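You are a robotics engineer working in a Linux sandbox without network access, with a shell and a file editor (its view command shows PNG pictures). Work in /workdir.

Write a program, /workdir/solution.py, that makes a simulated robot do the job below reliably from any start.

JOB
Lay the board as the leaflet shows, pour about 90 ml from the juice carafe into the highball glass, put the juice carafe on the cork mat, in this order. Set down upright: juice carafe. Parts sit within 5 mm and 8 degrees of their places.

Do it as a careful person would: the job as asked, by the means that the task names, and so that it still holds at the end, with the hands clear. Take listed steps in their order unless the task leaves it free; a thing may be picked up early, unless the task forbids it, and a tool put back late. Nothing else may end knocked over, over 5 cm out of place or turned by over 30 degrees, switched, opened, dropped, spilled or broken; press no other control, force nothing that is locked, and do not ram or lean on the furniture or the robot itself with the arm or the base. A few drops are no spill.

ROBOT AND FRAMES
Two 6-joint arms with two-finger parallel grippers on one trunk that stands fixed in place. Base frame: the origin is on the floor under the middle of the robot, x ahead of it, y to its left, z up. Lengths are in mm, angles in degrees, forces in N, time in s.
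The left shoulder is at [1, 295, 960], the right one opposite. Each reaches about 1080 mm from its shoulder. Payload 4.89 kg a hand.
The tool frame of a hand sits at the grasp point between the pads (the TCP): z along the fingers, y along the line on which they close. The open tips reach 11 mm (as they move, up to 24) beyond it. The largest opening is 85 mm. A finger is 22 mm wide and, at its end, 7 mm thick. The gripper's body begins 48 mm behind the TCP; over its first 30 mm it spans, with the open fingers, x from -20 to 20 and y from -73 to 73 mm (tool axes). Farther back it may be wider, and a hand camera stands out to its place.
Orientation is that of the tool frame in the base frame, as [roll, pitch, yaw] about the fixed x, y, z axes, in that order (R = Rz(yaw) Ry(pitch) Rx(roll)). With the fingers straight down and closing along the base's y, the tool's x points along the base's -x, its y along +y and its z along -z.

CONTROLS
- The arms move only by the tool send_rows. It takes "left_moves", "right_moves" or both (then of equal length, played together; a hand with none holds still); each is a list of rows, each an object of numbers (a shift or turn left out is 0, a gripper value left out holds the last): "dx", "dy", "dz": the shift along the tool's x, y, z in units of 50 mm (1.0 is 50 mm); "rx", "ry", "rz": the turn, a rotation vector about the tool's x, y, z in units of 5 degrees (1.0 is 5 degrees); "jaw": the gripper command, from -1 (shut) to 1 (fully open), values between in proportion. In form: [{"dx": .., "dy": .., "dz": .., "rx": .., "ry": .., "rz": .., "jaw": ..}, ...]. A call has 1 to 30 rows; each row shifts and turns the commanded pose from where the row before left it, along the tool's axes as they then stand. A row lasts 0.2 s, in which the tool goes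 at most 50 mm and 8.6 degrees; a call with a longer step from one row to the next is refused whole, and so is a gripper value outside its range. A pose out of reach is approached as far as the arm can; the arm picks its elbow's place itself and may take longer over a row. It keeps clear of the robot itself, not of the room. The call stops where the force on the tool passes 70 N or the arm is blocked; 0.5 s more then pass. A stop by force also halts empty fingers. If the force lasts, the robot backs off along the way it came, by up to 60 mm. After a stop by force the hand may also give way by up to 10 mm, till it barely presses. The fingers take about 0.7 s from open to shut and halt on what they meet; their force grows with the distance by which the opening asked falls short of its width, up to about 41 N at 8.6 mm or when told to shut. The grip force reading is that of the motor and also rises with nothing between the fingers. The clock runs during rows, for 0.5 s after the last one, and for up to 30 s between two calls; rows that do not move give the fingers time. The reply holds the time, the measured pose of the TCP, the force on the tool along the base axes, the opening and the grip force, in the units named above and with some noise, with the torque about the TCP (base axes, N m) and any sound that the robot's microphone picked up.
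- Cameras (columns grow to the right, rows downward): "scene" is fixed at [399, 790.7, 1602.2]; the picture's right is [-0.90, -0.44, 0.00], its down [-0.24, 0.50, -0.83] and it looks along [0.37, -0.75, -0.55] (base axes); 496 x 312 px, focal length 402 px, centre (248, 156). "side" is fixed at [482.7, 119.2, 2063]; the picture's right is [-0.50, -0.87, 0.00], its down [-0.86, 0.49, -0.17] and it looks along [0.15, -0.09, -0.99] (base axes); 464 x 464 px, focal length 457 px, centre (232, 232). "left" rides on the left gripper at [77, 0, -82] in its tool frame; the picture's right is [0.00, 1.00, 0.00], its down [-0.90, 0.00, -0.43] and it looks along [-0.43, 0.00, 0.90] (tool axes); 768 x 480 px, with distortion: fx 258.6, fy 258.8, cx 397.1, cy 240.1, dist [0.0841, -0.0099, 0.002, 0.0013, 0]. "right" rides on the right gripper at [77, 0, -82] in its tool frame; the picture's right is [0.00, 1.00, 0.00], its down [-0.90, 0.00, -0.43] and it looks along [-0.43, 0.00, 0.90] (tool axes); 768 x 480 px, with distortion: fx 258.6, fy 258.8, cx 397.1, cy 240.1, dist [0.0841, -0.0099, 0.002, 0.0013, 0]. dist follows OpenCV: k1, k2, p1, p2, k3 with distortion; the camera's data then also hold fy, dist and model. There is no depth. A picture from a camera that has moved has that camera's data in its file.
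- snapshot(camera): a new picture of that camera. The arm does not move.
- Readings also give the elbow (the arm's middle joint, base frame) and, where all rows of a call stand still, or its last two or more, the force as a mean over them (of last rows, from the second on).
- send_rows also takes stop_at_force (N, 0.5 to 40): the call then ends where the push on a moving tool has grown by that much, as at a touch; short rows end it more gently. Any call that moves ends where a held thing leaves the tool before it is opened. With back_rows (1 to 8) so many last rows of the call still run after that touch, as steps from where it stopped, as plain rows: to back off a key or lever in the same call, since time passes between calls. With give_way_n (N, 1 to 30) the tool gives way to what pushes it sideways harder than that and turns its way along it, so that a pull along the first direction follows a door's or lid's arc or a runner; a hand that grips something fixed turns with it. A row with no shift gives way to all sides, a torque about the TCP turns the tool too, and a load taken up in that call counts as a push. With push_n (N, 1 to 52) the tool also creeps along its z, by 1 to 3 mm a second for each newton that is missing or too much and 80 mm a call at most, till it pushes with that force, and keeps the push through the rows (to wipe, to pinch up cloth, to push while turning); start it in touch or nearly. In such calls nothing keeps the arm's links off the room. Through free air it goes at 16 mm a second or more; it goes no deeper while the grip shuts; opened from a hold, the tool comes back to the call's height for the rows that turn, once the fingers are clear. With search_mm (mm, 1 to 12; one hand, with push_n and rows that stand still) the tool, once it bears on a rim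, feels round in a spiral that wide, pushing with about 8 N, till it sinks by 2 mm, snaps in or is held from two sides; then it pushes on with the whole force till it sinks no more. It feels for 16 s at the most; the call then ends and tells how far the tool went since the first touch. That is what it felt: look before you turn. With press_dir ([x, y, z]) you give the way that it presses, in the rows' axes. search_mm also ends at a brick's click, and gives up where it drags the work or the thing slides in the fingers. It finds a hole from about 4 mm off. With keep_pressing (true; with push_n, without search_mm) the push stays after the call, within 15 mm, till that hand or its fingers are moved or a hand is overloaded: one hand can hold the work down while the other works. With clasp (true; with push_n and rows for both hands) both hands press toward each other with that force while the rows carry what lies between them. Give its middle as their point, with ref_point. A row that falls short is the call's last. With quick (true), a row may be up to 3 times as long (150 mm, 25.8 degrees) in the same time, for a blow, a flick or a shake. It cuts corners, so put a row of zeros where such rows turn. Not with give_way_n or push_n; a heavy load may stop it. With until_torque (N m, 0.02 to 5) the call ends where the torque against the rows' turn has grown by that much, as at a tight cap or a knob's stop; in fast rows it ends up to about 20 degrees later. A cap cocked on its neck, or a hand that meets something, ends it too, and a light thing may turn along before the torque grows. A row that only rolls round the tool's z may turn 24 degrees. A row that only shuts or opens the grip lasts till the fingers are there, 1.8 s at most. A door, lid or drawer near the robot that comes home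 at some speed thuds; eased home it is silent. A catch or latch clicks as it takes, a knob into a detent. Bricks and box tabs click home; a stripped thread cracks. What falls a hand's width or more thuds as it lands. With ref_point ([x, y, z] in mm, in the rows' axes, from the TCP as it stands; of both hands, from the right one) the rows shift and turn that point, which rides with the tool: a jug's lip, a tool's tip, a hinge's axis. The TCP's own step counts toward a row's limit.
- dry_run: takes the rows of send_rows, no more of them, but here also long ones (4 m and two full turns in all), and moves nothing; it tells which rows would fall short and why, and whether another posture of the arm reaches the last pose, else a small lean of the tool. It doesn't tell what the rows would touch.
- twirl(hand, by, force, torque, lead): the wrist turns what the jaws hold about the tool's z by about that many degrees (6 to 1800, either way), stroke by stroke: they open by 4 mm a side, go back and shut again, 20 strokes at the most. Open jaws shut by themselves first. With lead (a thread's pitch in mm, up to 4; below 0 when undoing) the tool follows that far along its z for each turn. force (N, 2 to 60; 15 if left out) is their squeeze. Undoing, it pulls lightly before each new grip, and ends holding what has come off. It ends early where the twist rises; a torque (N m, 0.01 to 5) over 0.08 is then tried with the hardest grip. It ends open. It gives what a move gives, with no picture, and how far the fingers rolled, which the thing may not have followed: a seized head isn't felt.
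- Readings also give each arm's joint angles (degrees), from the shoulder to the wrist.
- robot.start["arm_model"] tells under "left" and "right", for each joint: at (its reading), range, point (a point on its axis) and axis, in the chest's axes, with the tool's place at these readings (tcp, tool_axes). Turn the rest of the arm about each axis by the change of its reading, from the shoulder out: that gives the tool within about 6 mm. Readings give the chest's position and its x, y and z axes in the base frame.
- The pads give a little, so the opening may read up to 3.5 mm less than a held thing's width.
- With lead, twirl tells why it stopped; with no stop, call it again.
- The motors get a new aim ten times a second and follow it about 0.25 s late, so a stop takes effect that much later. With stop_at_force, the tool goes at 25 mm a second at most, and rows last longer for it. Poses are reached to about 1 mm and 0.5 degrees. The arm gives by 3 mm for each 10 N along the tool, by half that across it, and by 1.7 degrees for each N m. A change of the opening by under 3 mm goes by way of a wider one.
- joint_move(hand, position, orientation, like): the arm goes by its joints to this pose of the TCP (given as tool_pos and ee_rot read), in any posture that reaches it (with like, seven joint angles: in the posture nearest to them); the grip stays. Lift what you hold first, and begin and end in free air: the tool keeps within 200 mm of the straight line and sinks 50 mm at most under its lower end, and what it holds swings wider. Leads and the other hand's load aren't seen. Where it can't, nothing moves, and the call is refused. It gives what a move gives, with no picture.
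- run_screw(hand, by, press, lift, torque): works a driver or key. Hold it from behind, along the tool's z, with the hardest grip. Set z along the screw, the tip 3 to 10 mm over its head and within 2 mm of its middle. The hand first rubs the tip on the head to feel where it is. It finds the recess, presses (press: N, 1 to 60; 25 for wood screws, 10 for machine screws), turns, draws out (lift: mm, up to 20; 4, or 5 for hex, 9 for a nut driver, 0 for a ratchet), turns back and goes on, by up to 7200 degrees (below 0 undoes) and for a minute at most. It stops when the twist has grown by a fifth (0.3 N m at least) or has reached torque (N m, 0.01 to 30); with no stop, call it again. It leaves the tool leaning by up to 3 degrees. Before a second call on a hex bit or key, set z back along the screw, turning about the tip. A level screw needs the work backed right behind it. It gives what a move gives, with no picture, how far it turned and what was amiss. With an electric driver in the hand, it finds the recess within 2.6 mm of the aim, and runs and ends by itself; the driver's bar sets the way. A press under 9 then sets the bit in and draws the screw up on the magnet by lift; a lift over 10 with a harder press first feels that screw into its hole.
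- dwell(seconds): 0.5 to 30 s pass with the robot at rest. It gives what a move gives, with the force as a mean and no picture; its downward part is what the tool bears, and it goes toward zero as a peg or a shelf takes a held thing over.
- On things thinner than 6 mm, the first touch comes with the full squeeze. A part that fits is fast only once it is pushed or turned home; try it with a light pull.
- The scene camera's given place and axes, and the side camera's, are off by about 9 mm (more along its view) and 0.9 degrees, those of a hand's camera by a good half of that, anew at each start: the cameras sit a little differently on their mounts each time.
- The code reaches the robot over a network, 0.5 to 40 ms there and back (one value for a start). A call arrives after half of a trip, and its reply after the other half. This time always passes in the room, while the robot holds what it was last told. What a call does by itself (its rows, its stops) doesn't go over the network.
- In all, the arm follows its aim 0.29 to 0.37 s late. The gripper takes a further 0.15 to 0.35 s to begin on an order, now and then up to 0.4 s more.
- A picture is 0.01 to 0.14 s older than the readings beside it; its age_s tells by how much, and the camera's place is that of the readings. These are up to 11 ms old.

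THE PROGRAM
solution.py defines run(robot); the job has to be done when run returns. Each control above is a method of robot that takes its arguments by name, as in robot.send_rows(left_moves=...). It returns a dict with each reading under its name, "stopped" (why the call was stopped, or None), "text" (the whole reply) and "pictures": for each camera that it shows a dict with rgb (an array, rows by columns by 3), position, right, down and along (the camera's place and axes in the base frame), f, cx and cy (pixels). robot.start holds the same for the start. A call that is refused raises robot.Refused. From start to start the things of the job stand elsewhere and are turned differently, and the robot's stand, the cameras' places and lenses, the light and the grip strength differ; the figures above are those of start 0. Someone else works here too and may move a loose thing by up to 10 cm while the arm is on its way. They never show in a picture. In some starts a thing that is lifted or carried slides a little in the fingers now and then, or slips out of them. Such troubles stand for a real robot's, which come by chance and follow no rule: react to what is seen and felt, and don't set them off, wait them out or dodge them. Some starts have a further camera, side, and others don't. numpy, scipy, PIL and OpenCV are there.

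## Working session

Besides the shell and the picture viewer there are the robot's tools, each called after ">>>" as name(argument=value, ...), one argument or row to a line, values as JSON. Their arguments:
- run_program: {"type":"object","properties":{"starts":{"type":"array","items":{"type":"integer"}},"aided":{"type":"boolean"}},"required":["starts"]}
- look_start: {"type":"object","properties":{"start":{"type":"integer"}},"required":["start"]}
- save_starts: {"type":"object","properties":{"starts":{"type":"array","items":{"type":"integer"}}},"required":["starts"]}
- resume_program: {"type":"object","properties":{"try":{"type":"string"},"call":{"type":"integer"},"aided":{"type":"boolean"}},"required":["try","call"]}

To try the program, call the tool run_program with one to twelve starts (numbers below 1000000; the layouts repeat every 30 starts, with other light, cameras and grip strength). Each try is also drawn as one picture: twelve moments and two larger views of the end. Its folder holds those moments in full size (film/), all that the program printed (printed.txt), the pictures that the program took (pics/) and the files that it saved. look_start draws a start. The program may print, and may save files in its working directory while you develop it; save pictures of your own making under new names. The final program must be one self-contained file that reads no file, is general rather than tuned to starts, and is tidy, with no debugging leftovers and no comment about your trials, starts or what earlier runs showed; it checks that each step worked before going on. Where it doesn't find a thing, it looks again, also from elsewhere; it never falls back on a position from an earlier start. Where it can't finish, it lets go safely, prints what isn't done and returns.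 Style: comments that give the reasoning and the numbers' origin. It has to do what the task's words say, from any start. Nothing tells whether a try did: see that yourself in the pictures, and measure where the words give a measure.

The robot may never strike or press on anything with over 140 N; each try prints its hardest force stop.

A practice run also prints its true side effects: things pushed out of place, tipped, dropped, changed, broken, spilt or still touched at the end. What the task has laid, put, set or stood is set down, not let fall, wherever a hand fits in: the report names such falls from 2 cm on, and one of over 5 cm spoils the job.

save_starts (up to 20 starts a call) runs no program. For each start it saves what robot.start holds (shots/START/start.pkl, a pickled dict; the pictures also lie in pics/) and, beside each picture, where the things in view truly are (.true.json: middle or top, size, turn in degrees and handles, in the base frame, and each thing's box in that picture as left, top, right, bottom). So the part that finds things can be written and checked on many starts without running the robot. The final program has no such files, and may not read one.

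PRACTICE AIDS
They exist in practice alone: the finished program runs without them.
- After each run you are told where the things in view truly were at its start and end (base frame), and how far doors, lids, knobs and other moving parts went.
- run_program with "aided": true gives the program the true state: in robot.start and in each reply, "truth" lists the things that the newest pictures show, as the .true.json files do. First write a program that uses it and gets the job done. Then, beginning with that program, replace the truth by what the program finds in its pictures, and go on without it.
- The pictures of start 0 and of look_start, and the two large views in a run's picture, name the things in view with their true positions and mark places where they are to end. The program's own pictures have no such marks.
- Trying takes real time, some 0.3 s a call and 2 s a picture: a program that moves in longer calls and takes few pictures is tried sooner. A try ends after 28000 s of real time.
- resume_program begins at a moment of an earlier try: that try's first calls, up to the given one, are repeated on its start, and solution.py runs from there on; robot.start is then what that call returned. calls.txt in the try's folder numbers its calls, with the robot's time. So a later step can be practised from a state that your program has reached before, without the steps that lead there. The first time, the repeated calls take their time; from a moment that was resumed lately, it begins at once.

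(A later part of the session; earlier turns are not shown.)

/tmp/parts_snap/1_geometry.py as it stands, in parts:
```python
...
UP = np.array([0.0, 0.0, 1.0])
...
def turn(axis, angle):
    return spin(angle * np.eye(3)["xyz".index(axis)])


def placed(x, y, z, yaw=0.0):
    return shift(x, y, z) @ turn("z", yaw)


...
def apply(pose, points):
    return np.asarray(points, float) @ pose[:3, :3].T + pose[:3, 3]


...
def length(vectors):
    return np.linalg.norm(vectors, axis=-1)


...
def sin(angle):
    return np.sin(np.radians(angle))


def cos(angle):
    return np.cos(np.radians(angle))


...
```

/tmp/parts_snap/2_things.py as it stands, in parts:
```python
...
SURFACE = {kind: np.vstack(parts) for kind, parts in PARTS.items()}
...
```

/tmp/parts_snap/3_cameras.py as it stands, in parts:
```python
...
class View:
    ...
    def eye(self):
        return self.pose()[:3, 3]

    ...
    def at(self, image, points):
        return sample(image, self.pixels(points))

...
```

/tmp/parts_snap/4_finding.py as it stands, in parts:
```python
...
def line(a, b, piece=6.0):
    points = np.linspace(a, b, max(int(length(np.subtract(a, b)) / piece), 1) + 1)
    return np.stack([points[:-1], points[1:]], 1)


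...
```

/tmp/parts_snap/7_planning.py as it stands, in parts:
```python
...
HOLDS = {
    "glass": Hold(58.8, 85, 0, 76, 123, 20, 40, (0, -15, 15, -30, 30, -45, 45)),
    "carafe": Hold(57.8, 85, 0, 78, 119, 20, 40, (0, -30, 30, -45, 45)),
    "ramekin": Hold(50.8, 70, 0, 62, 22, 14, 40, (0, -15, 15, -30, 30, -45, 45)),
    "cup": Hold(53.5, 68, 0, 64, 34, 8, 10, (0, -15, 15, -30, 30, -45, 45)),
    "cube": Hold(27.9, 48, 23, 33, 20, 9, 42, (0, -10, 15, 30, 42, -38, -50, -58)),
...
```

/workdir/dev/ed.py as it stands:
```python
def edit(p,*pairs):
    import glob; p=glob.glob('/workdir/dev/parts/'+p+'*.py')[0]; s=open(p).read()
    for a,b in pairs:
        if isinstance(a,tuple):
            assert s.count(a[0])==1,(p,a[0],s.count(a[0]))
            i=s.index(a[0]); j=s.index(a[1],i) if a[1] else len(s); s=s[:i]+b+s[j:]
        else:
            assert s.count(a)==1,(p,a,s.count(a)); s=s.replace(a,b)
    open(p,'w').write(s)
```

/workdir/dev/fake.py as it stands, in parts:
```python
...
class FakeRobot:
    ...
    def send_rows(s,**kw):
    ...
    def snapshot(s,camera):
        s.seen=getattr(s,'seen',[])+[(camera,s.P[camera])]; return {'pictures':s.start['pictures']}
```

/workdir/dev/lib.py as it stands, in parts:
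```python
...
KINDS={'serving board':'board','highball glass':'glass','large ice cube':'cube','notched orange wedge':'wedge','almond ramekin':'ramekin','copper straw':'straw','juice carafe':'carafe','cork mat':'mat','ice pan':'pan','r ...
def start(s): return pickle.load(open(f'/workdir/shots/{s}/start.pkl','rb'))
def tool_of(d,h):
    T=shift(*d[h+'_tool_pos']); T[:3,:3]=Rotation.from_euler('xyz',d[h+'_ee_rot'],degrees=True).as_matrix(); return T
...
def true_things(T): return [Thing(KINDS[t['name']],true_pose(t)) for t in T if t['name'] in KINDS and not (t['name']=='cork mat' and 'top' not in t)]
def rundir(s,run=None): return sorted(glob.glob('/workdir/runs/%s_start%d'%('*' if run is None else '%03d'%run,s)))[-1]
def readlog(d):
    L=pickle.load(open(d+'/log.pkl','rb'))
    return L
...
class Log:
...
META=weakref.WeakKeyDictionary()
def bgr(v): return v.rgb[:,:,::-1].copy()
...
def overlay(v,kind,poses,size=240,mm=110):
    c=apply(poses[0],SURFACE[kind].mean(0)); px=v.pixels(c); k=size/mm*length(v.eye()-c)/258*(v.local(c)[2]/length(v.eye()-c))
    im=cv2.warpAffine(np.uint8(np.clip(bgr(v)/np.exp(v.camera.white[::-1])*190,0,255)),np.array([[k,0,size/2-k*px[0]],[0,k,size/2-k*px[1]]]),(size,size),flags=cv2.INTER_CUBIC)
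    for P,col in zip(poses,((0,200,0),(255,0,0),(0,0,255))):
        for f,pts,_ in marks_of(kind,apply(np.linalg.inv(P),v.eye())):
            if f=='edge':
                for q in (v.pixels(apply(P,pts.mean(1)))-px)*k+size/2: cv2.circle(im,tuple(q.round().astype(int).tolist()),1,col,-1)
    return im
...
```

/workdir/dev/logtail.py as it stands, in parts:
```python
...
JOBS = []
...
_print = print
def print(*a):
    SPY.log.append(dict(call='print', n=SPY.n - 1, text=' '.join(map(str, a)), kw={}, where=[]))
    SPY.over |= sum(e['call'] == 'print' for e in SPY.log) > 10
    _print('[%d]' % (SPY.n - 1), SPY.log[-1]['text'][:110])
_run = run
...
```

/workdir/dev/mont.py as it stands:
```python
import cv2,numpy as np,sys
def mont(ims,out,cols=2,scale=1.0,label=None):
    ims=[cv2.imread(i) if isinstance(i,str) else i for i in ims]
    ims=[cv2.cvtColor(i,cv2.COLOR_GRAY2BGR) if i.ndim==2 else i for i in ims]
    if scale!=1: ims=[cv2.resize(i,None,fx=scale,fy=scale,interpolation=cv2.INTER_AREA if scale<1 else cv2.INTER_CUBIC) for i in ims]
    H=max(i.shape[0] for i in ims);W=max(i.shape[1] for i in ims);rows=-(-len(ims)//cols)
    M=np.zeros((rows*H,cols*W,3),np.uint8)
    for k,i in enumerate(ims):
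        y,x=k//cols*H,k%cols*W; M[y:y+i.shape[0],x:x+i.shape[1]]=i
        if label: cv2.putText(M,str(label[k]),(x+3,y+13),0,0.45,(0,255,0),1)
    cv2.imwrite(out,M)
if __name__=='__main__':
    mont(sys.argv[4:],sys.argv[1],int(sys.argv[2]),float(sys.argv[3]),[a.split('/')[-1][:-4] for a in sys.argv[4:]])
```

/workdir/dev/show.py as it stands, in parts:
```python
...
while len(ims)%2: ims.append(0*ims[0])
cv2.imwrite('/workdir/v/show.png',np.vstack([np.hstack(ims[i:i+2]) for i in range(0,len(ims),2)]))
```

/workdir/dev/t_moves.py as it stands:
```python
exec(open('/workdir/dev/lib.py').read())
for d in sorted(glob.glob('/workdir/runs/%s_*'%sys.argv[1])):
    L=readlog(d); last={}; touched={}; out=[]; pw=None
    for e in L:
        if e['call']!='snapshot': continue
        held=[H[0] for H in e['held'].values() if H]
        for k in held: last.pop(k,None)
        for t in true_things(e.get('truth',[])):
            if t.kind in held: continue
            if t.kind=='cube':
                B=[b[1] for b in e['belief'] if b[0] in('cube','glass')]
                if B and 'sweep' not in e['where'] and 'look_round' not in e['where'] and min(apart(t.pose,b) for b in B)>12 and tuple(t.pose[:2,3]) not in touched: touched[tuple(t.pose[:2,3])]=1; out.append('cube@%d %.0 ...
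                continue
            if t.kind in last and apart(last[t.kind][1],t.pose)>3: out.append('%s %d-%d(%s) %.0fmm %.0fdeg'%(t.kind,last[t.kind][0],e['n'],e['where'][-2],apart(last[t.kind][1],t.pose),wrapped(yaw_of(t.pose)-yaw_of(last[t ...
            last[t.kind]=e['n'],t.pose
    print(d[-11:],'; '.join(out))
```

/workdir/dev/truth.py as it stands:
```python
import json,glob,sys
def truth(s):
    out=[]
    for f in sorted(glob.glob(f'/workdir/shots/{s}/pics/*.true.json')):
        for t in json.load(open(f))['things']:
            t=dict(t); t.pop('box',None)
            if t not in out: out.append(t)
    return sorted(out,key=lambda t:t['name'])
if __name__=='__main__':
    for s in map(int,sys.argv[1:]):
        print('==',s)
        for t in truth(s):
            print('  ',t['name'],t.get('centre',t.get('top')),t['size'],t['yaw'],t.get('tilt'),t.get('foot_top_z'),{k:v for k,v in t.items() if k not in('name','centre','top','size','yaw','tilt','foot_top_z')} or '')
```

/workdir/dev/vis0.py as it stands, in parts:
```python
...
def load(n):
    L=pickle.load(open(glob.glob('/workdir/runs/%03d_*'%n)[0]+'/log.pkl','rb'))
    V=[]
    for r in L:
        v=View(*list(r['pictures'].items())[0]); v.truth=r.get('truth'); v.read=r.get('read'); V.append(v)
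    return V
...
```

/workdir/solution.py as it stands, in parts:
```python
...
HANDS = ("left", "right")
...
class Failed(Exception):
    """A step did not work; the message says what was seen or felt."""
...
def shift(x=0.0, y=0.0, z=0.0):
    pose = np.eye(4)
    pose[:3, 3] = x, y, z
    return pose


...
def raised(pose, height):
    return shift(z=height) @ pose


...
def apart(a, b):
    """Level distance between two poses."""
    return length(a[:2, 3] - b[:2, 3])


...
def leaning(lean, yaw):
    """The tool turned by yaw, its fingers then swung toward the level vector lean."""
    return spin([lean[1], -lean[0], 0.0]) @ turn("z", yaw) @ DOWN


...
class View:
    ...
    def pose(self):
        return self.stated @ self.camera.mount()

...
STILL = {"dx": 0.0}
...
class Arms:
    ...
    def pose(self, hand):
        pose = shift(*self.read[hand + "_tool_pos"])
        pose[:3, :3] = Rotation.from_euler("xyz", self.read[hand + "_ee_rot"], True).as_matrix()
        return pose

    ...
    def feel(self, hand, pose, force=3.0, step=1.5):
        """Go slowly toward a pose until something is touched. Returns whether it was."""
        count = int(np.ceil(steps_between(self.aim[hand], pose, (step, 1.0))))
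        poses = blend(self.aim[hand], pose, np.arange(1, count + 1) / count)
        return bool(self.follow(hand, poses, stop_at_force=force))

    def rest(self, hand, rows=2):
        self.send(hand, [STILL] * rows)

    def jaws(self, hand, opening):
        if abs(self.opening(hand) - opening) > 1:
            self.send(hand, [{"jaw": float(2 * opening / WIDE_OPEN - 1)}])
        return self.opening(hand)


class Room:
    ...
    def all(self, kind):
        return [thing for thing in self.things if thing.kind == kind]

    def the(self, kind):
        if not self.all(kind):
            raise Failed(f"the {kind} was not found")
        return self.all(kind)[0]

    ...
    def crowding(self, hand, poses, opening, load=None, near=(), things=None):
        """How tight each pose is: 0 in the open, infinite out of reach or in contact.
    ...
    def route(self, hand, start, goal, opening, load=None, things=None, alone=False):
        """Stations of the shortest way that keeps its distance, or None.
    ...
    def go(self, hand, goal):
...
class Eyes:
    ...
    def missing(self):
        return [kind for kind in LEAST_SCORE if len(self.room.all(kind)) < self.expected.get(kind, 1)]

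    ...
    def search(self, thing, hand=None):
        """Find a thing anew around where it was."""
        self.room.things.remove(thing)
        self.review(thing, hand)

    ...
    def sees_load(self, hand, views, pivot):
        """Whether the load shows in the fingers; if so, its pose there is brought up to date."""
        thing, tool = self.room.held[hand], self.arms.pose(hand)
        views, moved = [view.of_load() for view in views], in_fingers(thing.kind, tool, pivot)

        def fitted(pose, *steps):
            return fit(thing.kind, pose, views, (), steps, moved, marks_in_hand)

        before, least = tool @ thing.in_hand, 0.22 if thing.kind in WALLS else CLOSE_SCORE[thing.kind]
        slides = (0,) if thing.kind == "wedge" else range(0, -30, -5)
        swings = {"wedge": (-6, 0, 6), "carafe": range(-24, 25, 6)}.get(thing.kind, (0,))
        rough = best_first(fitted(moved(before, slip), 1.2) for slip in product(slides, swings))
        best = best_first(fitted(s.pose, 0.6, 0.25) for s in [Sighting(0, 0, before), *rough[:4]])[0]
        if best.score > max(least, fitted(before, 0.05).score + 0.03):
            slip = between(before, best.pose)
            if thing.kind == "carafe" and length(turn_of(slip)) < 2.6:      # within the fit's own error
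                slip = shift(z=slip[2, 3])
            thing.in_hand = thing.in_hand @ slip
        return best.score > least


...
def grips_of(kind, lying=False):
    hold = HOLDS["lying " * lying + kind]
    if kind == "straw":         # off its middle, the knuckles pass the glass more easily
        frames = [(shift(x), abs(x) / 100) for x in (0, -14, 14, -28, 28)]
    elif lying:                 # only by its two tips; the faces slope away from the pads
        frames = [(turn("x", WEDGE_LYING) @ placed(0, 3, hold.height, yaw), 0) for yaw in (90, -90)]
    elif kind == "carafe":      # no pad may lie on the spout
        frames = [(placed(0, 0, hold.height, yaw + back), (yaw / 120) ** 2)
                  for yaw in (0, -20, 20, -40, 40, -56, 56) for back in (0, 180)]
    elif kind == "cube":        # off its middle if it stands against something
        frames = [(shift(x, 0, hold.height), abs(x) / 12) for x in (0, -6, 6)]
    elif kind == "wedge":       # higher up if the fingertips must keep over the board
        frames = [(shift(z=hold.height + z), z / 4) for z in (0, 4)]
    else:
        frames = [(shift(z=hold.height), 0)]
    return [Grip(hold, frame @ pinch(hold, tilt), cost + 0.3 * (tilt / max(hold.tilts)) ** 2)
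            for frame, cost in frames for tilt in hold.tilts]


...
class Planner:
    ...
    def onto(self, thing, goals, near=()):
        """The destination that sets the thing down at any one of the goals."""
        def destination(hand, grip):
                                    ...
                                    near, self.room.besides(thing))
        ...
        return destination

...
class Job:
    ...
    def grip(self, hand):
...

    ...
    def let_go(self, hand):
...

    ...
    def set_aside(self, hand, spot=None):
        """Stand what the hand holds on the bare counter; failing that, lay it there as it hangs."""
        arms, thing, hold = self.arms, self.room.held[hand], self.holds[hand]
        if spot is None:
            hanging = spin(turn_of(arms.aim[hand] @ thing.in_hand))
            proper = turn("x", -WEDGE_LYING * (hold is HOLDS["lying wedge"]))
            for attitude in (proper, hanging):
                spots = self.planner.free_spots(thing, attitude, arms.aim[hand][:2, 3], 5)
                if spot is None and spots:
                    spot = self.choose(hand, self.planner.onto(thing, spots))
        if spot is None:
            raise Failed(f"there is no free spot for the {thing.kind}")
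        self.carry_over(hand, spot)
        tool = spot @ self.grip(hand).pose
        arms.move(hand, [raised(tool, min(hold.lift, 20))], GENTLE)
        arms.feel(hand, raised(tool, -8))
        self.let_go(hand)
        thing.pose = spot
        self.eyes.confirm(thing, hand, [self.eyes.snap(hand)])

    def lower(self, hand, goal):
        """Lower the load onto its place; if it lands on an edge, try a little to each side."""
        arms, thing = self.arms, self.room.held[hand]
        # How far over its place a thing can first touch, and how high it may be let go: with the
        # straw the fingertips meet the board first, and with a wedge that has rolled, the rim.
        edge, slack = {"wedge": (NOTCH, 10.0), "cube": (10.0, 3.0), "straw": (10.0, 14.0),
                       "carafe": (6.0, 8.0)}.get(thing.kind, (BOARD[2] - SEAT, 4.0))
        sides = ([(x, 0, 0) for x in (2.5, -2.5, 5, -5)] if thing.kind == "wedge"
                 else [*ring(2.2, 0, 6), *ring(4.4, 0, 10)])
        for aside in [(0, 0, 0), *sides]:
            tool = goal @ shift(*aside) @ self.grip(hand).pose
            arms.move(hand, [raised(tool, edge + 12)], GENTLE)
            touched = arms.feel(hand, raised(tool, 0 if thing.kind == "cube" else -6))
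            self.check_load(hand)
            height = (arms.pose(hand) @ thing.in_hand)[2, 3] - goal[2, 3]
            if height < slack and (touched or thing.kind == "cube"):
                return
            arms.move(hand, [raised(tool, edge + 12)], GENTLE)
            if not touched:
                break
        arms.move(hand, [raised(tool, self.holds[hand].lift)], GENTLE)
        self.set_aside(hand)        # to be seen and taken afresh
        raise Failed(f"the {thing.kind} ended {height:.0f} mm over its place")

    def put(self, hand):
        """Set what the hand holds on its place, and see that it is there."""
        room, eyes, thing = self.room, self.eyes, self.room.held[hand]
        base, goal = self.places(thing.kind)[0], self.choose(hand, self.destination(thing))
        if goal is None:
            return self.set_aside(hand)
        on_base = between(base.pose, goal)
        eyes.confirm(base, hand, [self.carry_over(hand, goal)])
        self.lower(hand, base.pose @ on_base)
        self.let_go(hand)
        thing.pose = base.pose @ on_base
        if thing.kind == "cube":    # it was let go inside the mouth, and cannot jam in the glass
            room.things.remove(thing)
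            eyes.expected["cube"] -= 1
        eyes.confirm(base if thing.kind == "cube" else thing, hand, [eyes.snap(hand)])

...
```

View /workdir/runs/018_start139/film.png

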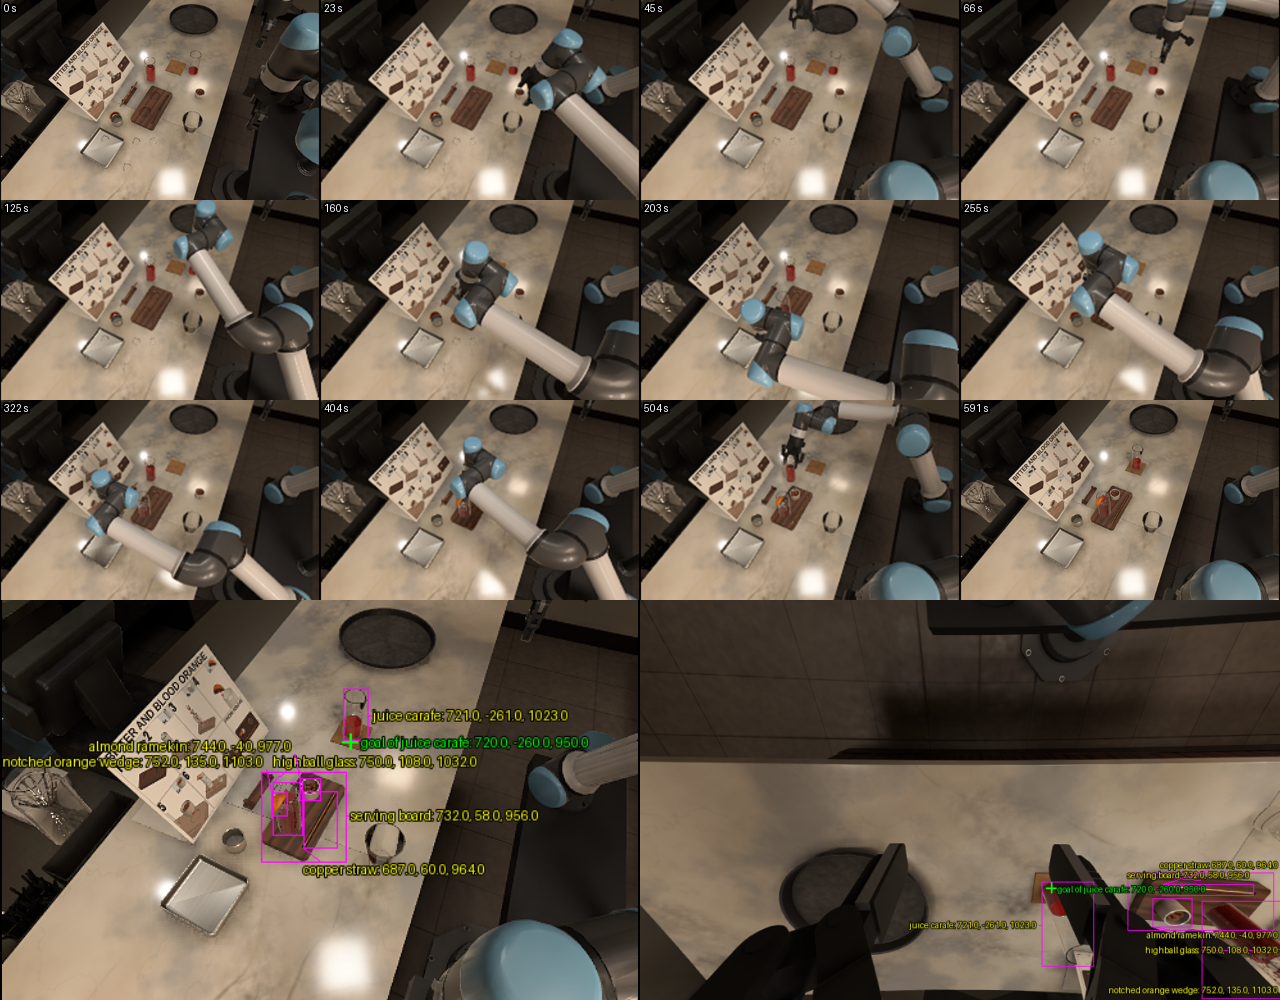

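```bash
cd /workdir && cat dev/t_hand.py; python3 dev/t_hand.py 018 wedge; sed -n '/^def marks_in_hand/,$p' dev/parts/4_* | head -60; grep -n "wedge" dev/parts/4_*
```

```text
exec(open('/workdir/dev/lib.py').read())
from types import SimpleNamespace as NS
MID={'wedge':15.5,'straw':0,**{k:h/2 for k,(r,h) in ROUND.items()}}
def one(d):
    G=Log(d); R=[]; cur=None
    for v in G.views:
        M=META[v]; h=M['name']; H=(M['held'] or {}).get(h)
        if not H: cur=None; continue
        if H[0] in('cube','straw') or H[0] not in sys.argv[2]: continue
        if cur is None: cur=Thing(H[0],None,H[1]); k=0
        if 'check_load' not in M['where']: continue
        k+=1
        if (k>7 and k%4 if H[0]=='carafe' else k>2): continue
        kind=H[0]; P=M['tool']; t=[t for t in M['truth'] if KINDS.get(t['name'])==kind]
        if not t: continue
        t=t[0]; hold=HOLDS['lying wedge' if kind=='wedge' and v.opening>45 else kind]
        me=NS(room=NS(held={h:cur}),arms=NS(pose=lambda h:P)); A=P@cur.in_hand
        sc=lambda p:fit(kind,p,[v.of_load()],(),(.01,),None,marks_in_hand).score
        ok=Eyes.sees_load(me,h,[v],hold.height*UP); B=P@cur.in_hand
        F=np.c_[np.cross(P[:3,1],B[:3,2]),P[:3,1],B[:3,2]]
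        e=lambda p:'%s/%.0f'%(((apply(p,MID[kind]*UP)-t['centre'])@F).round(1),np.degrees(np.arccos(min(p[2,2],1)))-t['tilt'])
        R.append(' '.join(('%s %s:%d l%.0f t%d %.2f %s'%(kind[:3],d[-2:],M['n'],length(lean_and_yaw(P)[0]),t['tilt'],sc(A),e(A))+(' -> %.2f %s'%(sc(B),e(B)) if not np.allclose(A,B) else '')+' NO'*(not ok)).split()))
        v.forget()
    return R
for r in sorted(sum(pmap(one,sorted(glob.glob('/workdir/runs/%s_*'%sys.argv[1]))),[]),key=lambda r:r[:3]): print(r)
wed 14:180 l40 t29 0.66 [ 0.2 0. -0.1]/0
wed 14:195 l30 t2 0.62 [0.4 0.2 0.1]/-2 -> 0.82 [ 0.4 0.3 -6.1]/-1
wed 14:199 l30 t1 0.81 [-0. -0.5 -5.8]/-1
wed 14:223 l30 t6 0.62 [ 0. -1.2 -0.6]/-6 -> 0.83 [ 0. 0.2 -4.8]/0
wed 14:227 l31 t1 0.79 [-0.3 -0.3 -5.1]/-1
wed 15:162 l30 t4 0.27 [ 1.7 -0.3 -2.1]/-4 NO
wed 15:166 l30 t4 0.29 [ 2.2 -0.3 -1.9]/-4 NO
wed 16:181 l30 t2 0.62 [ 0.6 -0.7 0.2]/-2 -> 0.65 [ 0.6 -0.8 -1.2]/-2
wed 16:185 l30 t1 0.73 [-0.2 -0.9 -1.7]/-1
wed 20:185 l30 t1 0.65 [-1.2 0.6 -0.8]/-1 -> 0.76 [-1.2 0.5 0.7]/-1
wed 20:189 l30 t0 0.77 [-0.3 -0.1 0.2]/0
wed 23:174 l15 t0 0.69 [-0.6 0.3 -1.1]/0
wed 23:178 l15 t0 0.69 [-0.1 -0.2 -1. ]/0
wed 24:172 l40 t33 0.25 [0.7 3.5 0.1]/-4 -> 0.51 [1.5 3.5 1.6]/4
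wed 24:189 l30 t21 0.07 [-2.9 -1.1 2.4]/-21 NO
wed 24:193 l30 t21 0.02 [-3.2 -1.1 2.3]/-21 NO
wed 26:183 l40 t29 0.51 [1.1 0.3 0.3]/0 -> 0.73 [0.1 0.3 0.9]/-3
wed 26:198 l30 t6 0.60 [-0.7 -1.5 1.1]/-6 -> 0.69 [-0.7 -0.4 0.7]/-1
wed 26:213 l30 t1 0.60 [-1.6 -0.2 1.2]/-1
wed 27:182 l40 t0 0.73 [ 0.8 -0.3 -0.9]/0
wed 27:186 l40 t0 0.72 [ 0.9 -0.2 -1.7]/0
wed 33:196 l15 t0 0.63 [ 0.6 -0.5 -0.3]/0
wed 33:200 l15 t0 0.62 [ 0.5 -0.1 -1.2]/0
wed 36:172 l15 t0 0.70 [ 0.1 0.3 -1.6]/0 -> 0.78 [ 0.1 0.3 -0.7]/0
wed 36:176 l15 t0 0.78 [ 0.8 -0. -1.2]/0
wed 39:159 l40 t29 0.67 [0.2 0.4 0.1]/0
wed 39:174 l30 t2 0.78 [ 1.2 0.4 -0.1]/-2
wed 39:178 l30 t2 0.82 [ 0.5 0.3 -0.2]/-2
wed 43:164 l0 t69 0.57 [-0.1 -0.4 -0.6]/-0 -> 0.65 [-1.1 -0.4 -0.9]/1
wed 43:182 l40 t29 0.41 [ 0. 0.6 -1.3]/0 -> 0.61 [-2.4 0.6 0. ]/-8
wed 43:198 l30 t2 0.57 [-1.8 -0. 0.9]/-2 -> 0.64 [-1.8 0.8 -1.6]/2
wed 43:202 l30 t3 0.55 [-1.4 0.6 -2.4]/-3
def marks_in_hand(kind, eye):
    """The holding hand sees a vessel's rim too much aslant to go by, so walls and foot count too."""
    if kind not in WALLS:
        return marks_of(kind, eye)
    facing, walls = turn("z", np.angle(eye @ (1, 1j, 0), True)), []
    for radius, side in product(WALLS[kind], (-1, 1)):      # where the line of sight grazes them
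        x = radius ** 2 / max(length(eye[:2]), radius)
        walls.append(line(8 * UP, 0.7 * ROUND[kind][1] * UP) + (x, side * np.sqrt(radius ** 2 - x ** 2), 0))
    foot = loop(ring(WALLS[kind][0], 3.5))
    return [("edge", np.vstack([rim(kind, 0.3), rim(kind, 3.2 if kind == "ramekin" else 2.3)]), 1.0),
            ("edge", apply(facing, np.vstack(walls)), 0.5),
            ("edge", apply(facing, foot[foot[:, :, 0].min(1) > x]), 0.5)]


def sample_blurred(image, pixels, sigma):
    low = np.clip(pixels.reshape(-1, 2).min(0) - 3 * sigma, 0, np.subtract(image.shape[1::-1], 2)).astype(int)
    high = np.maximum(pixels.reshape(-1, 2).max(0) + 3 * sigma, low).astype(int) + 2
    part = np.float32(image[low[1]:high[1], low[0]:high[0]])
    return sample(blur(part, sigma) if sigma > 0.4 else part, pixels - low)


def about(point, vector):
    return shift(*point) @ spin(vector) @ shift(*-point)


def on_level(kind):
    """The moves of a thing that stays level; a unit of each shifts its outline by about 1 mm."""
    turning = 57.3 / length(SURFACE[kind][:, :2]).max() * {"carafe": 3}.get(kind, kind in SYMMETRY)
    return lambda pose, by: shift(*by[:2]) @ about(pose[:3, 3], by[2] * turning * UP) @ pose


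def in_fingers(kind, tool, pivot):
    """The moves of a thing between the pads, as far as the hand's camera can tell them.

    Each may slide down. The wedge also rolls about its length, the tipped carafe swings about
    the fingertips, and the ramekin may sit off the pads' middle."""
    def moved(pose, by):
        held_at, closing, up = apply(pose, pivot), tool[:3, 1], pose[:3, 2]
        if kind == "wedge":
            return shift(z=by[0]) @ about(held_at, 3.0 * by[1] * pose[:3, 0]) @ pose
        slide = by[0] * up + 0.5 * by[1] * (kind == "ramekin") * np.cross(up, closing)
        return shift(*slide) @ about(held_at - 10 * up, 0.7 * by[1] * (kind == "carafe") * closing) @ pose
    return moved


def agreement(kind, pose, views, others, moved, marked, offsets, softness):
    """How well the marks show (about 1 at best) for each offset from the pose, and how much
    of the thing the best view sees."""
    nudged = [moved(pose, unit) for unit in np.eye(3)]
    sums, counts, seen = {}, {}, 0.0
    for view in views:
        distance = length(view.eye() - apply(pose, SURFACE[kind].mean(0)))
        sigma = softness * view.camera.focal[0] / distance
        marks = marked(kind, apply(np.linalg.inv(pose), view.eye()))
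        middles = [points.mean(1) if feature == "edge" else points for feature, points, _ in marks]
        shown = view.shows(apply(pose, np.vstack(middles)), others, SEE_THROUGH.get(kind, 0.0))
        shown = np.split(shown, np.cumsum([len(points) for points in middles]))
        seen = max(seen, shown[0].mean())
        for k, (feature, points, _) in enumerate(marks):
            if not shown[k].any():
68:    "wedge": [("peel", ring(5, 20, 6), 1.0)],
72:            "carafe": 360, "wedge": 360, "cube": 90}       # the others look alike at any turn
99:def wedge_marks(eye):
100:    """The wedge's outline as seen from the eye, with fruit inside it and none outside."""
101:    points = SURFACE["wedge"]
126:    by_side = {"cube": cube_marks, "wedge": wedge_marks, "straw": straw_marks}
164:    Each may slide down. The wedge also rolls about its length, the tipped carafe swings about
168:        if kind == "wedge":
295:    """The wedge with its notch on a vessel's rim, on the side given by yaw."""
306:    if kind == "wedge":
325:    # On the counter, on the board or the rest, and for the wedge up on the glass.
327:               "wedge": (0, SEAT + ROUND["glass"][1] - NOTCH)}.get(kind, (0,))
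328:    count = {"cube": 16, "wedge": 2, "cup": 6, "rest": 6}.get(kind, 3)
```

```bash
cd /workdir && sed -n 99,112p dev/parts/4_*; cat > dev/crop.py <<'E'
exec(open('/workdir/dev/lib.py').read())
# crop.py kind s:n s:n ... : in-hand crops with the believed outline
ims=[]; LG={}
for a in sys.argv[2:]:
    s,n=map(int,a.split(':')); G=LG.setdefault(s,None) or Log(rundir(s)); LG={s:G}; v=G.by[n]; M=META[v]
    P=[tool_of(M['read'],h)@H[1] for h,H in M['held'].items() if H] or [b.pose for b in M['belief'] if b.kind==sys.argv[1]]
    P=sorted(P,key=lambda p:length(p[:3,3]-v.eye()))[:1]
    im=overlay(v,sys.argv[1],P,300,int(os.environ.get('MM',120))); cv2.putText(im,a,(5,20),0,.6,(0,0,255),2); ims.append(im)
while len(ims)%4: ims.append(0*ims[0])
cv2.imwrite('/workdir/v/show.png',np.vstack([np.hstack(ims[i:i+4]) for i in range(0,len(ims),4)]))
E
python3 dev/crop.py wedge 114:195 114:223 115:162 115:166 124:172 124:176 124:189 124:193 2>&1 | tail -3; python3 dev/trace.py 124 160 200 wedge | grep -E "SNAP|STOP|jaws"
```

```text
def wedge_marks(eye):
    """The wedge's outline as seen from the eye, with fruit inside it and none outside."""
    points = SURFACE["wedge"]
    ray = (points.mean(0) - eye) / length(points.mean(0) - eye)
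    first = np.cross(ray, (0.36, 0.48, 0.8))
    flat = (points - eye) @ np.c_[first, np.cross(ray, first)] / ((points - eye) @ ray)[:, None]
    hull = points[cv2.convexHull(np.float32(flat), returnPoints=False).ravel()]
    lines = np.vstack([line(a, b, 3.0) for a, b in loop(hull)])
    outward = np.cross(lines[:, 1] - lines[:, 0], ray)
    outward *= 2.0 / length(outward)[:, None]
    return [("edge", lines, 1.0), ("fruit", lines.mean(1) - outward, 1.0),
            ("fruit", lines.mean(1) + outward, -1.0)]


160 advance/put/snap SNAP wedge[819.5 164.2 945.4] y-111
161 advance/fetch/pick/jaws L1 t335 [ 770.7 38. 1199.6] l15 y-60 w68.0 g0 F[-0.5 -0.2 0.1]
164 advance/fetch/pick/snap SNAP wedge[819.5 164.2 945.4] y-111
167 advance/fetch/pick/take/jaws L1 t348 [822.5 164.1 965. ] l0 y-4 w55.1 g4 F[-1.4 0.5 1. ]
172 nd_over/carry_over/check_load/snap SNAP wedge[ 483. -60. 1125.5] y-175
173 advance/hand_over/jaws R1 t359 [ 358.8 -461. 1277.3] l0 y-0 w38.1 g0 F[-1.2 0.6 -0.1]
176 advance/hand_over/snap SNAP wedge[ 483. -60. 1125.5] y-175
179 advance/hand_over/take/jaws R1 t372 [ 499.2 -74.9 1166.9] l46 y-150 w21.7 g18 F[0.5 0. 0.7] STOP stopped in row 1 (left hand): the held thing left the tool; the comman
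181 advance/hand_over/jaws L1 t374 [ 480.1 -42.1 1144.8] l40 y-70 w76.8 g0 F[-0.4 -0.3 -0.1]
189 nce/put/carry_over/check_load/snap SNAP wedge[ 810. 26. 1124.5] y5
191 advance/put/lower/feel R24 t398 [ 803. 23. 1144.2] l30 y12 w21.3 g21 F[-0.7 0.7 0. ] STOP stopped in row 16 (right hand): the force on the tool changed by as mu
193 advance/put/lower/check_load/snap SNAP wedge[ 812. 26. 1095.5] y5
196 advance/put/lower/feel R24 t406 [ 805.5 23.7 1143.8] l30 y12 w21.3 g21 F[-0.7 0.2 0.6] STOP stopped in row 16 (right hand): the force on the tool changed by as mu
198 advance/put/lower/check_load/snap SNAP wedge[ 814. 27. 1095.5] y5
199 advance/put/let_go/jaws R1 t408 [ 806.4 24.2 1143.9] l30 y12 w32.1 g0 F[-0.5 -0.3 0.2]
```

View /workdir/v/show.png

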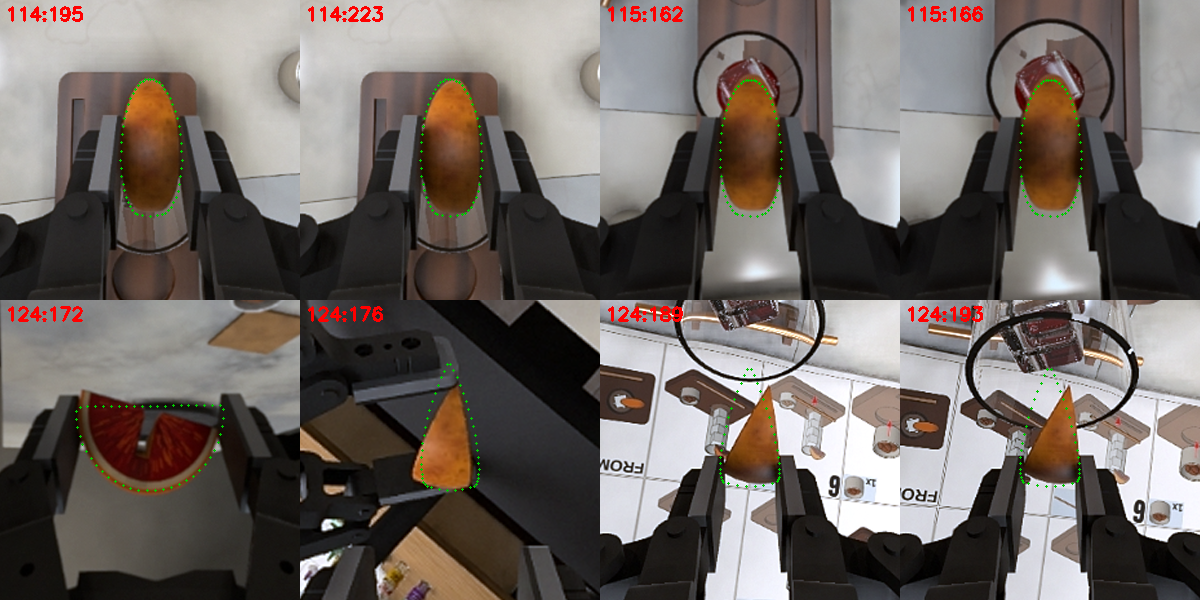

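```bash
cd /workdir && cat /tmp/plan1.txt; cat dev/logtail.py; python3 - <<'E'
exec(open('/workdir/dev/lib.py').read())
N=0
for d in sorted(glob.glob('runs/01[3-8]_start*')):
    try: L=readlog(d)
    except Exception: continue
    N+=1; held=None
    for i,e in enumerate(L[1:],1):
        if 'left the tool' in (e.get('stopped') or ''):
            h='left' if '(left' in e['stopped'] else 'right'; P=tool_of(e,h)
            nxt=[x for x in L[i:] if x['call']=='snapshot'][:3]
            T=[t for x in nxt for t in x.get('truth',[]) if KINDS.get(t['name']) in HOLDS and t['name']!='garnish cup']
            t=min(T,key=lambda t:length(np.array(t['centre'][:2])-P[:2,3]))
            print(d[5:],e['n'],'/'.join(e['where'][-6:-2]),P[:3,3].round(),e['stopped'][11:18],t['name'],t['centre'],t['tilt'])
print(N)
E
python3 dev/t_moves.py '01[3-8]' | tail -20
```

```text
# ======== development only: log of pictures, readings and truth
import pickle as _pickle, time as _time, traceback as _tb
class _Spy:
    def __init__(s, robot):
        s._r = robot; s.start = robot.start; s.Refused = robot.Refused; s.log = []; s.last = robot.start; s.n = 0; s.over = False
        s._keep('start', {}, robot.start)
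    def _keep(s, name, kw, r):
        e = {k: v for k, v in r.items() if k not in ('pictures', 'text')}
        e['call'] = name; e['n'] = s.n; e['cpu'] = _time.process_time(); s.n += 1
        e['kw'] = {k: (len(v) if k.endswith('moves') else v) for k, v in kw.items()}
        e['rows'] = {k: v for k, v in kw.items() if k.endswith('moves')}
        if JOBS: e['aim'] = dict(JOBS[0].arms.aim)
        if JOBS and name == 'snapshot':
            e['belief'] = [(t.kind, t.pose, t.in_hand) for t in JOBS[0].things]
            e['held'] = {h: t and (t.kind, t.in_hand) for h, t in JOBS[0].held.items()}
        e['where'] = [f.name for f in _tb.extract_stack()[:-2] if 'solution' in f.filename or f.filename.startswith('<')]
        e['pictures'] = {c: dict(p, rgb=cv2.imencode('.png', p['rgb'])[1]) for c, p in (r.get('pictures') or {}).items() if name in ('start', 'snapshot')}
        s.log.append(e); s.last = r
    def __getattr__(s, name):
        def call(**kw):
            if s.over: raise KeyboardInterrupt
            r = getattr(s._r, name)(**kw); s._keep(name, kw, r); s.over |= r.get('time', 0) > 1400; return r
        return call
JOBS = []
_init = Room.__init__
def _init2(s, *a): _init(s, *a); JOBS.append(s)
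Room.__init__ = _init2
_print = print
def print(*a):
    SPY.log.append(dict(call='print', n=SPY.n - 1, text=' '.join(map(str, a)), kw={}, where=[]))
    SPY.over |= sum(e['call'] == 'print' for e in SPY.log) > 10
    _print('[%d]' % (SPY.n - 1), SPY.log[-1]['text'][:110])
_run = run
def run(robot):
    global SPY
    SPY = spy = _Spy(robot); t = _time.time()
    try: _run(spy)
    except KeyboardInterrupt: pass
    finally:
        _pickle.dump(spy.log, open('log.pkl', 'wb'))
        _print('real %.0f cpu %.0f sim %.0f calls %d' % (_time.time() - t, _time.process_time(), [e['time'] for e in spy.log if 'time' in e][-1], spy.n))
013_start63 412 step/put/go/move [ 771. -121. 1027.] row 10  large ice cube [845.0, -131.0, 959.0] 0
015_start61 244 advance/fetch/pick/move [ 589. -398. 1014.] row 8 ( almond ramekin [590.0, -389.0, 962.0] 0
016_start78 186 put/carry_over/go/move [ 685.  168. 1114.] row 23  notched orange wedge [805.0, 130.0, 951.0] 69
016_start83 172 fetch/relay/pick/take [730. 216. 966.] row 1 ( large ice cube [693.0, -33.0, 1014.0] 0
018_start124 179 work/advance/hand_over/take [ 480.  -42. 1145.] row 1 ( almond ramekin [634.0, -154.0, 962.0] 0
018_start143 177 advance/fetch/pick/take [517. -63. 965.] row 1 ( notched orange wedge [479.0, -59.0, 1143.0] 29
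47Traceback (most recent call last):
  File "/workdir/dev/t_moves.py", line 6, in <module>
    held=[H[0] for H in e['held'].values() if H]
                        ~^^^^^^^^
KeyError: 'held'
```

```bash
cd /workdir && sed -n '/^def on_rim/,$p' dev/parts/4_*; sed -n '/^def ground/,/^def on_rim/p' dev/parts/4_* | head -20; sleep 240; cat /tmp/plan1.txt; ps aux | grep -c t_plan
```

```text
def on_rim(vessel, yaw):
    """The wedge with its notch on a vessel's rim, on the side given by yaw."""
    radius, height = ROUND[vessel.kind]
    return placed(*vessel.pose[:3, 3], yaw) @ shift(radius - 1.5, 0, height - NOTCH)


def ways_to_lie(kind, guess, things):
    """The poses that a guess stands for: what its level marks cannot tell apart."""
    x, y, _ = spot = guess[:3, 3]
    z = ground(spot, things)
    if kind == "cube":
        return [placed(x, y, z, yaw) for yaw in (0, 30, 60)]
    if kind == "wedge":
        lying = turn("x", -WEDGE_LYING) @ shift(z=-20)
        return ([placed(x, y, z, yaw) for yaw in range(0, 180, 30)]
                + [shift(z=20 * cos(WEDGE_LYING)) @ placed(x, y, z, yaw) @ lying for yaw in range(0, 360, 30)]
                + [on_rim(thing, np.angle((spot - thing.pose[:3, 3]) @ (1, 1j, 0), True))
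                   for thing in things if thing.kind in ("cup", "glass") and apart(guess, thing.pose) < 50])
    if kind == "straw":
        return [placed(x, y, height, yaw_of(guess)) for height in (z + STRAW_R, COUNTER + STRAW_ON_REST)]
    if kind in ("glass", "ramekin", "carafe"):
        return [placed(x, y, height, yaw_of(guess)) for height in {z, min(z, COUNTER + SEAT)}]
    return [guess, guess @ turn("z", 180)] if kind == "board" else [guess]


def best_first(sightings):
    return sorted(sightings, key=lambda sighting: -sighting.score)


def find(kind, area, views, others):
    """The best sightings of a kind of thing in the area, the best first."""
    # On the counter, on the board or the rest, and for the wedge up on the glass.
    heights = {"straw": (STRAW_R, STRAW_ON_REST), "glass": (0, SEAT + 3), "ramekin": (0, SEAT + 3),
               "wedge": (0, SEAT + ROUND["glass"][1] - NOTCH)}.get(kind, (0,))
    count = {"cube": 16, "wedge": 2, "cup": 6, "rest": 6}.get(kind, 3)
    sightings = []
    for guess in [g for z in heights for g in guesses(kind, area, COUNTER + z, views, others, count)]:
        rough = best_first(fit(kind, pose, views, others, (2.5,)) for pose in ways_to_lie(kind, guess, others))
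        sightings += best_first(fit(kind, s.pose, views, others) for s in rough[:1 + len(rough) // 3])[:1]
    if kind in ("cup", "rest"):     # the board's recesses and edges look much like these
        sightings = [s for s in sightings if ground(s.pose[:3, 3], others) == COUNTER]
    if kind in ("cube", *ROUND):    # neither stands inside a vessel
        sightings = [s for s in sightings if all(apart(s.pose, thing.pose) > ROUND[thing.kind][0] + 10
                                                 for thing in others if thing.kind in ROUND)]

    def weight(sighting):       # a few marks agree by chance more easily than all of them
        if kind == "cube" and sum(fit(kind, sighting.pose, [view], others, (0.1,)).score > 0.17
                                  for view in views) < 2:
            return 0.35         # in one picture alone, any dark line can pass for ice
        return min(sighting.seen + 0.4, 1.0)
    return best_first(s._replace(score=s.score * weight(s)) for s in sightings)


def juice_level(carafe, view):
    """Height of the juice in the upright carafe: where its far wall stops being red all across.

    Returns how sharply it does so, and the height."""
    heights = np.arange(15.0, 125.0, 0.25)
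    away = np.angle((carafe[:3, 3] - view.eye()) @ (1, 1j, 0), True)
    wall = apply(placed(*carafe[:3, 3], away - 60), ring(CARAFE_BORE, 0.0, 120)[:41])
    red = np.percentile(view.at(view.tones[1], wall + heights[:, None, None] * UP), 20, axis=1)
    drop = np.minimum(red[:-10], 1.0) - np.minimum(red[10:], 1.0)       # over 2.5 mm
    return drop.max(), heights[drop.argmax() + 5]
def ground(point, things):
    """The height of whatever a small thing would lie on at this point."""
    for thing in things:
        size, top = {"pan": (PAN, PAN_FLOOR), "board": (BOARD, BOARD[2]),
                     "mat": (MAT, MAT[2])}.get(thing.kind, ((0, 0), 0))
        if np.all(np.abs(apply(np.linalg.inv(thing.pose), point)[:2]) < np.array(size[:2]) / 2):
            return COUNTER + top
    return COUNTER


def on_rim(vessel, yaw):
4
```

```bash
cd /workdir && grep -n "^WALLS" dev/parts/4_*; cat > dev/t_level.py <<'E'
exec(open('/workdir/dev/lib.py').read())
ims=[]
for s in map(int,sys.argv[1:]):
    G=Log(rundir(s)); npour=[META[v]['n'] for v in G.views if 'gauge' in META[v]['where']]
    g=[t for t in true_things(META[G.views[-1]]['truth']) if t.kind=='glass'][0].pose
    for part in ([v for v in G.views if npour[0]-50<META[v]['n']<npour[0]],[v for v in G.views if META[v]['n']>npour[-1]]):
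        c=g[:3,3]+50*UP
        V=[v for v in part if v.at(v.free,apply(g,SURFACE['glass'])).mean()>.9]
        v=min(V,key=lambda v:length(v.eye()-c)**2/length((v.eye()-c)[:2]))
        F=placed(*g[:3,3],np.angle((v.eye()-c)@(1,1j,0),True)); a=np.linspace(-75,75,160); z=np.arange(130,0,-.25)
        for side in (0,):
            W=apply(F@turn('z',side),np.stack(np.broadcast_arrays(27.3*cos(a),27.3*sin(a),z[:,None]),-1))
            im=np.uint8(np.clip(v.at(np.float32(bgr(v)),W)/np.exp(v.camera.white[::-1])*330,0,255)).copy()
            for h in range(10,130,10): cv2.line(im,(0,(130-h)*4),(8,(130-h)*4),(0,255,0)); cv2.putText(im,str(h),(10,(130-h)*4+4),0,.35,(0,255,0))
            ims.append(im)
cv2.imwrite('/workdir/v/show.png',np.hstack(ims))
E
python3 dev/t_level.py 114 120 136 139
```

```text
73:WALLS = {"glass": (29.7,), "carafe": (28.1, 25.8), "ramekin": (25.9,)}      # radii that show as lines
```

View /workdir/v/show.png

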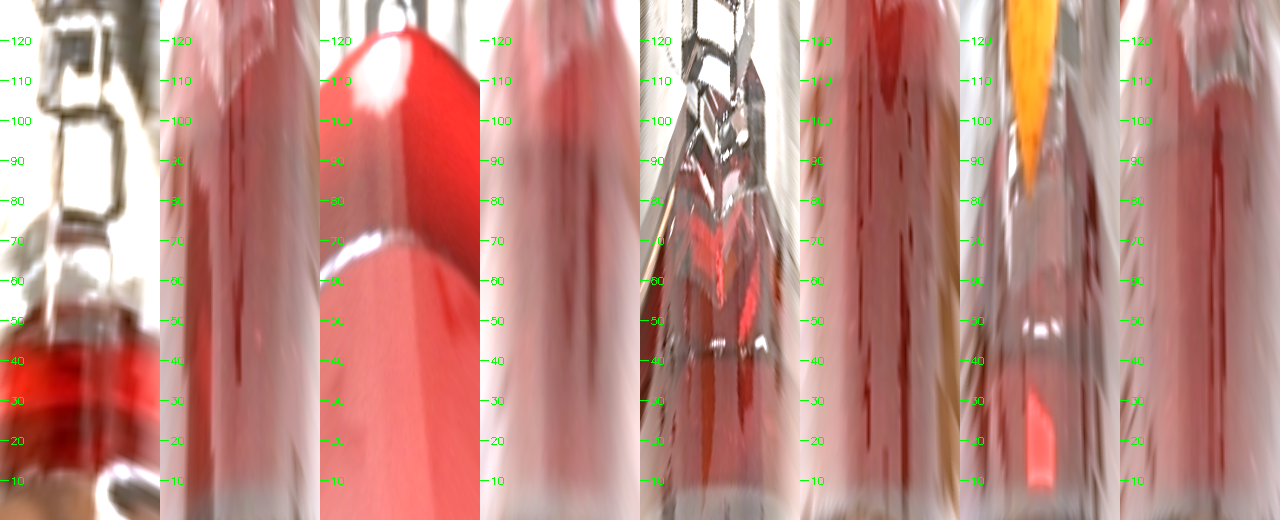

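```bash
cd /workdir && python3 - <<'E'
import sys; sys.path.insert(0,'dev')
from ed import edit
edit('6',('{"wedge": (-6, 0, 6), "carafe": range(-24, 25, 6)}.get(thing.kind, (0,))','range(-24, 25, 6) if thing.kind in ("wedge", "carafe") else (0,)'))
edit('7',('''        frames = [(shift(x), abs(x) / 100) for x in (0, -14, 14, -28, 28)]
''','''        frames = [(shift(x), abs(x) / 100) for x in (0, -14, 14, -28, 28) + (-52, 52, -76, 76) * lying]
'''))
edit('8',('raised(tool, 0 if thing.kind == "cube" else -6))','raised(tool, 0 if thing.kind == "cube" else -12))'),
('arms.feel(hand, raised(tool, -8))','arms.feel(hand, raised(tool, -12))'),
('''        self.lower(hand, base.pose @ on_base)
''','''        if not self.planner.onto(thing, [base.pose @ on_base], [base])(hand, self.grip(hand)):
            raise Failed(f"the {thing.kind} has shifted in the fingers")
        self.lower(hand, base.pose @ on_base)
'''),
('''                self.let_go(hand)
                self.eyes.search(load, hand)
''','''                self.let_go(hand)
                self.eyes.search(load, hand)
                # Ice that fell from over the glass's mouth and lies nowhere around it is inside.
                if load.kind == "cube" and "cube" in self.eyes.missing():
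                    self.eyes.expected["cube"] -= apart(load.pose, self.room.the("glass").pose) < 25
'''))
s=open('dev/logtail.py').read()
s=s.replace("""            r = getattr(s._r, name)(**kw); s._keep""","""            r = DROP(s, name, kw) or getattr(s._r, name)(**kw); s._keep""")
s=s.replace("JOBS = []\n","JOBS = []\nDROP = lambda *a: None\n").replace("    try: _run(spy)\n","    try: _run(spy); AFTER()\n").replace("_run = run\n","_run = run\nAFTER = lambda: None\n")
open('dev/logtail.py','w').write(s)
E
cat > dev/drop.py <<'E'

# ======== development only: open the fingers once in mid-carry, to practise the recovery
DROPPED = []
def DROP(s, name, kw):
    if name != 'send_rows' or DROPPED or not JOBS: return
    rng = np.random.default_rng(int(s.start['pictures']['scene']['rgb'].sum()))
    kind = DROP_KINDS[rng.integers(len(DROP_KINDS))]; W = [f.name for f in _tb.extract_stack()]
    for h in HANDS:
        t = JOBS[0].held[h]; rows = kw.get(h + '_moves', [])
        if t and t.kind == kind and 'carry_over' in W and len(rows) > 5:
            k = int(rng.uniform(0, 1) * len(rows)); DROPPED.append(k); w = s.last[h + '_width']
            rows = [dict(r) for r in rows[:k + 3]]; rows[k]['jaw'] = min(2 * (w + 8) / 85 - 1, 1.0)
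            s._r.send_rows(**{h + '_moves': rows + [STILL] * 3})
            r = s._r.send_rows(**{h + '_moves': [{'jaw': max(2 * (w - 7) / 85 - 1, -1.0)}]})
            _print('[%d] DROP' % s.n, kind, np.round(r[h + '_tool_pos']))
            return dict(r, stopped='the held thing left the tool')
def AFTER():
    room = JOBS[0]; g = room.all('glass')
    if not g: return
    c = g[0].pose[:3, 3]; h = 'left' if c[1] > 0 else 'right'
    P = [shift(*c + 95 * UP) @ turn('z', a) @ shift(-150, 0, 30) @ leaning((l, 0), 180) for l in (65, 55, 45) for a in (0, 20, -20, 40, -40, 60, -60)]
    for p in P:
        if room.crowding(h, p, 85)[0] < .3 and room.route(h, room.arms.aim[h], p, 85):
            room.arms.jaws(h, 85); room.go(h, p); room.arms.rest(h, 2); SPY.snapshot(camera=h); return
E
cat > dev/build.sh <<'E'
#!/bin/sh
cd /workdir
if [ "$1" = final ]; then cat dev/parts/*.py > solution.py
elif [ "$1" = drop ]; then cat dev/parts/*.py dev/logtail.py dev/drop.py > solution.py; echo "DROP_KINDS = '$2'.split(',')" >> solution.py
else cat dev/parts/*.py dev/logtail.py > solution.py; fi
python3 -m py_compile solution.py && wc -l solution.py
E
dev/build.sh final; cat /tmp/plan1.txt
```

```text
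2083 solution.py
```

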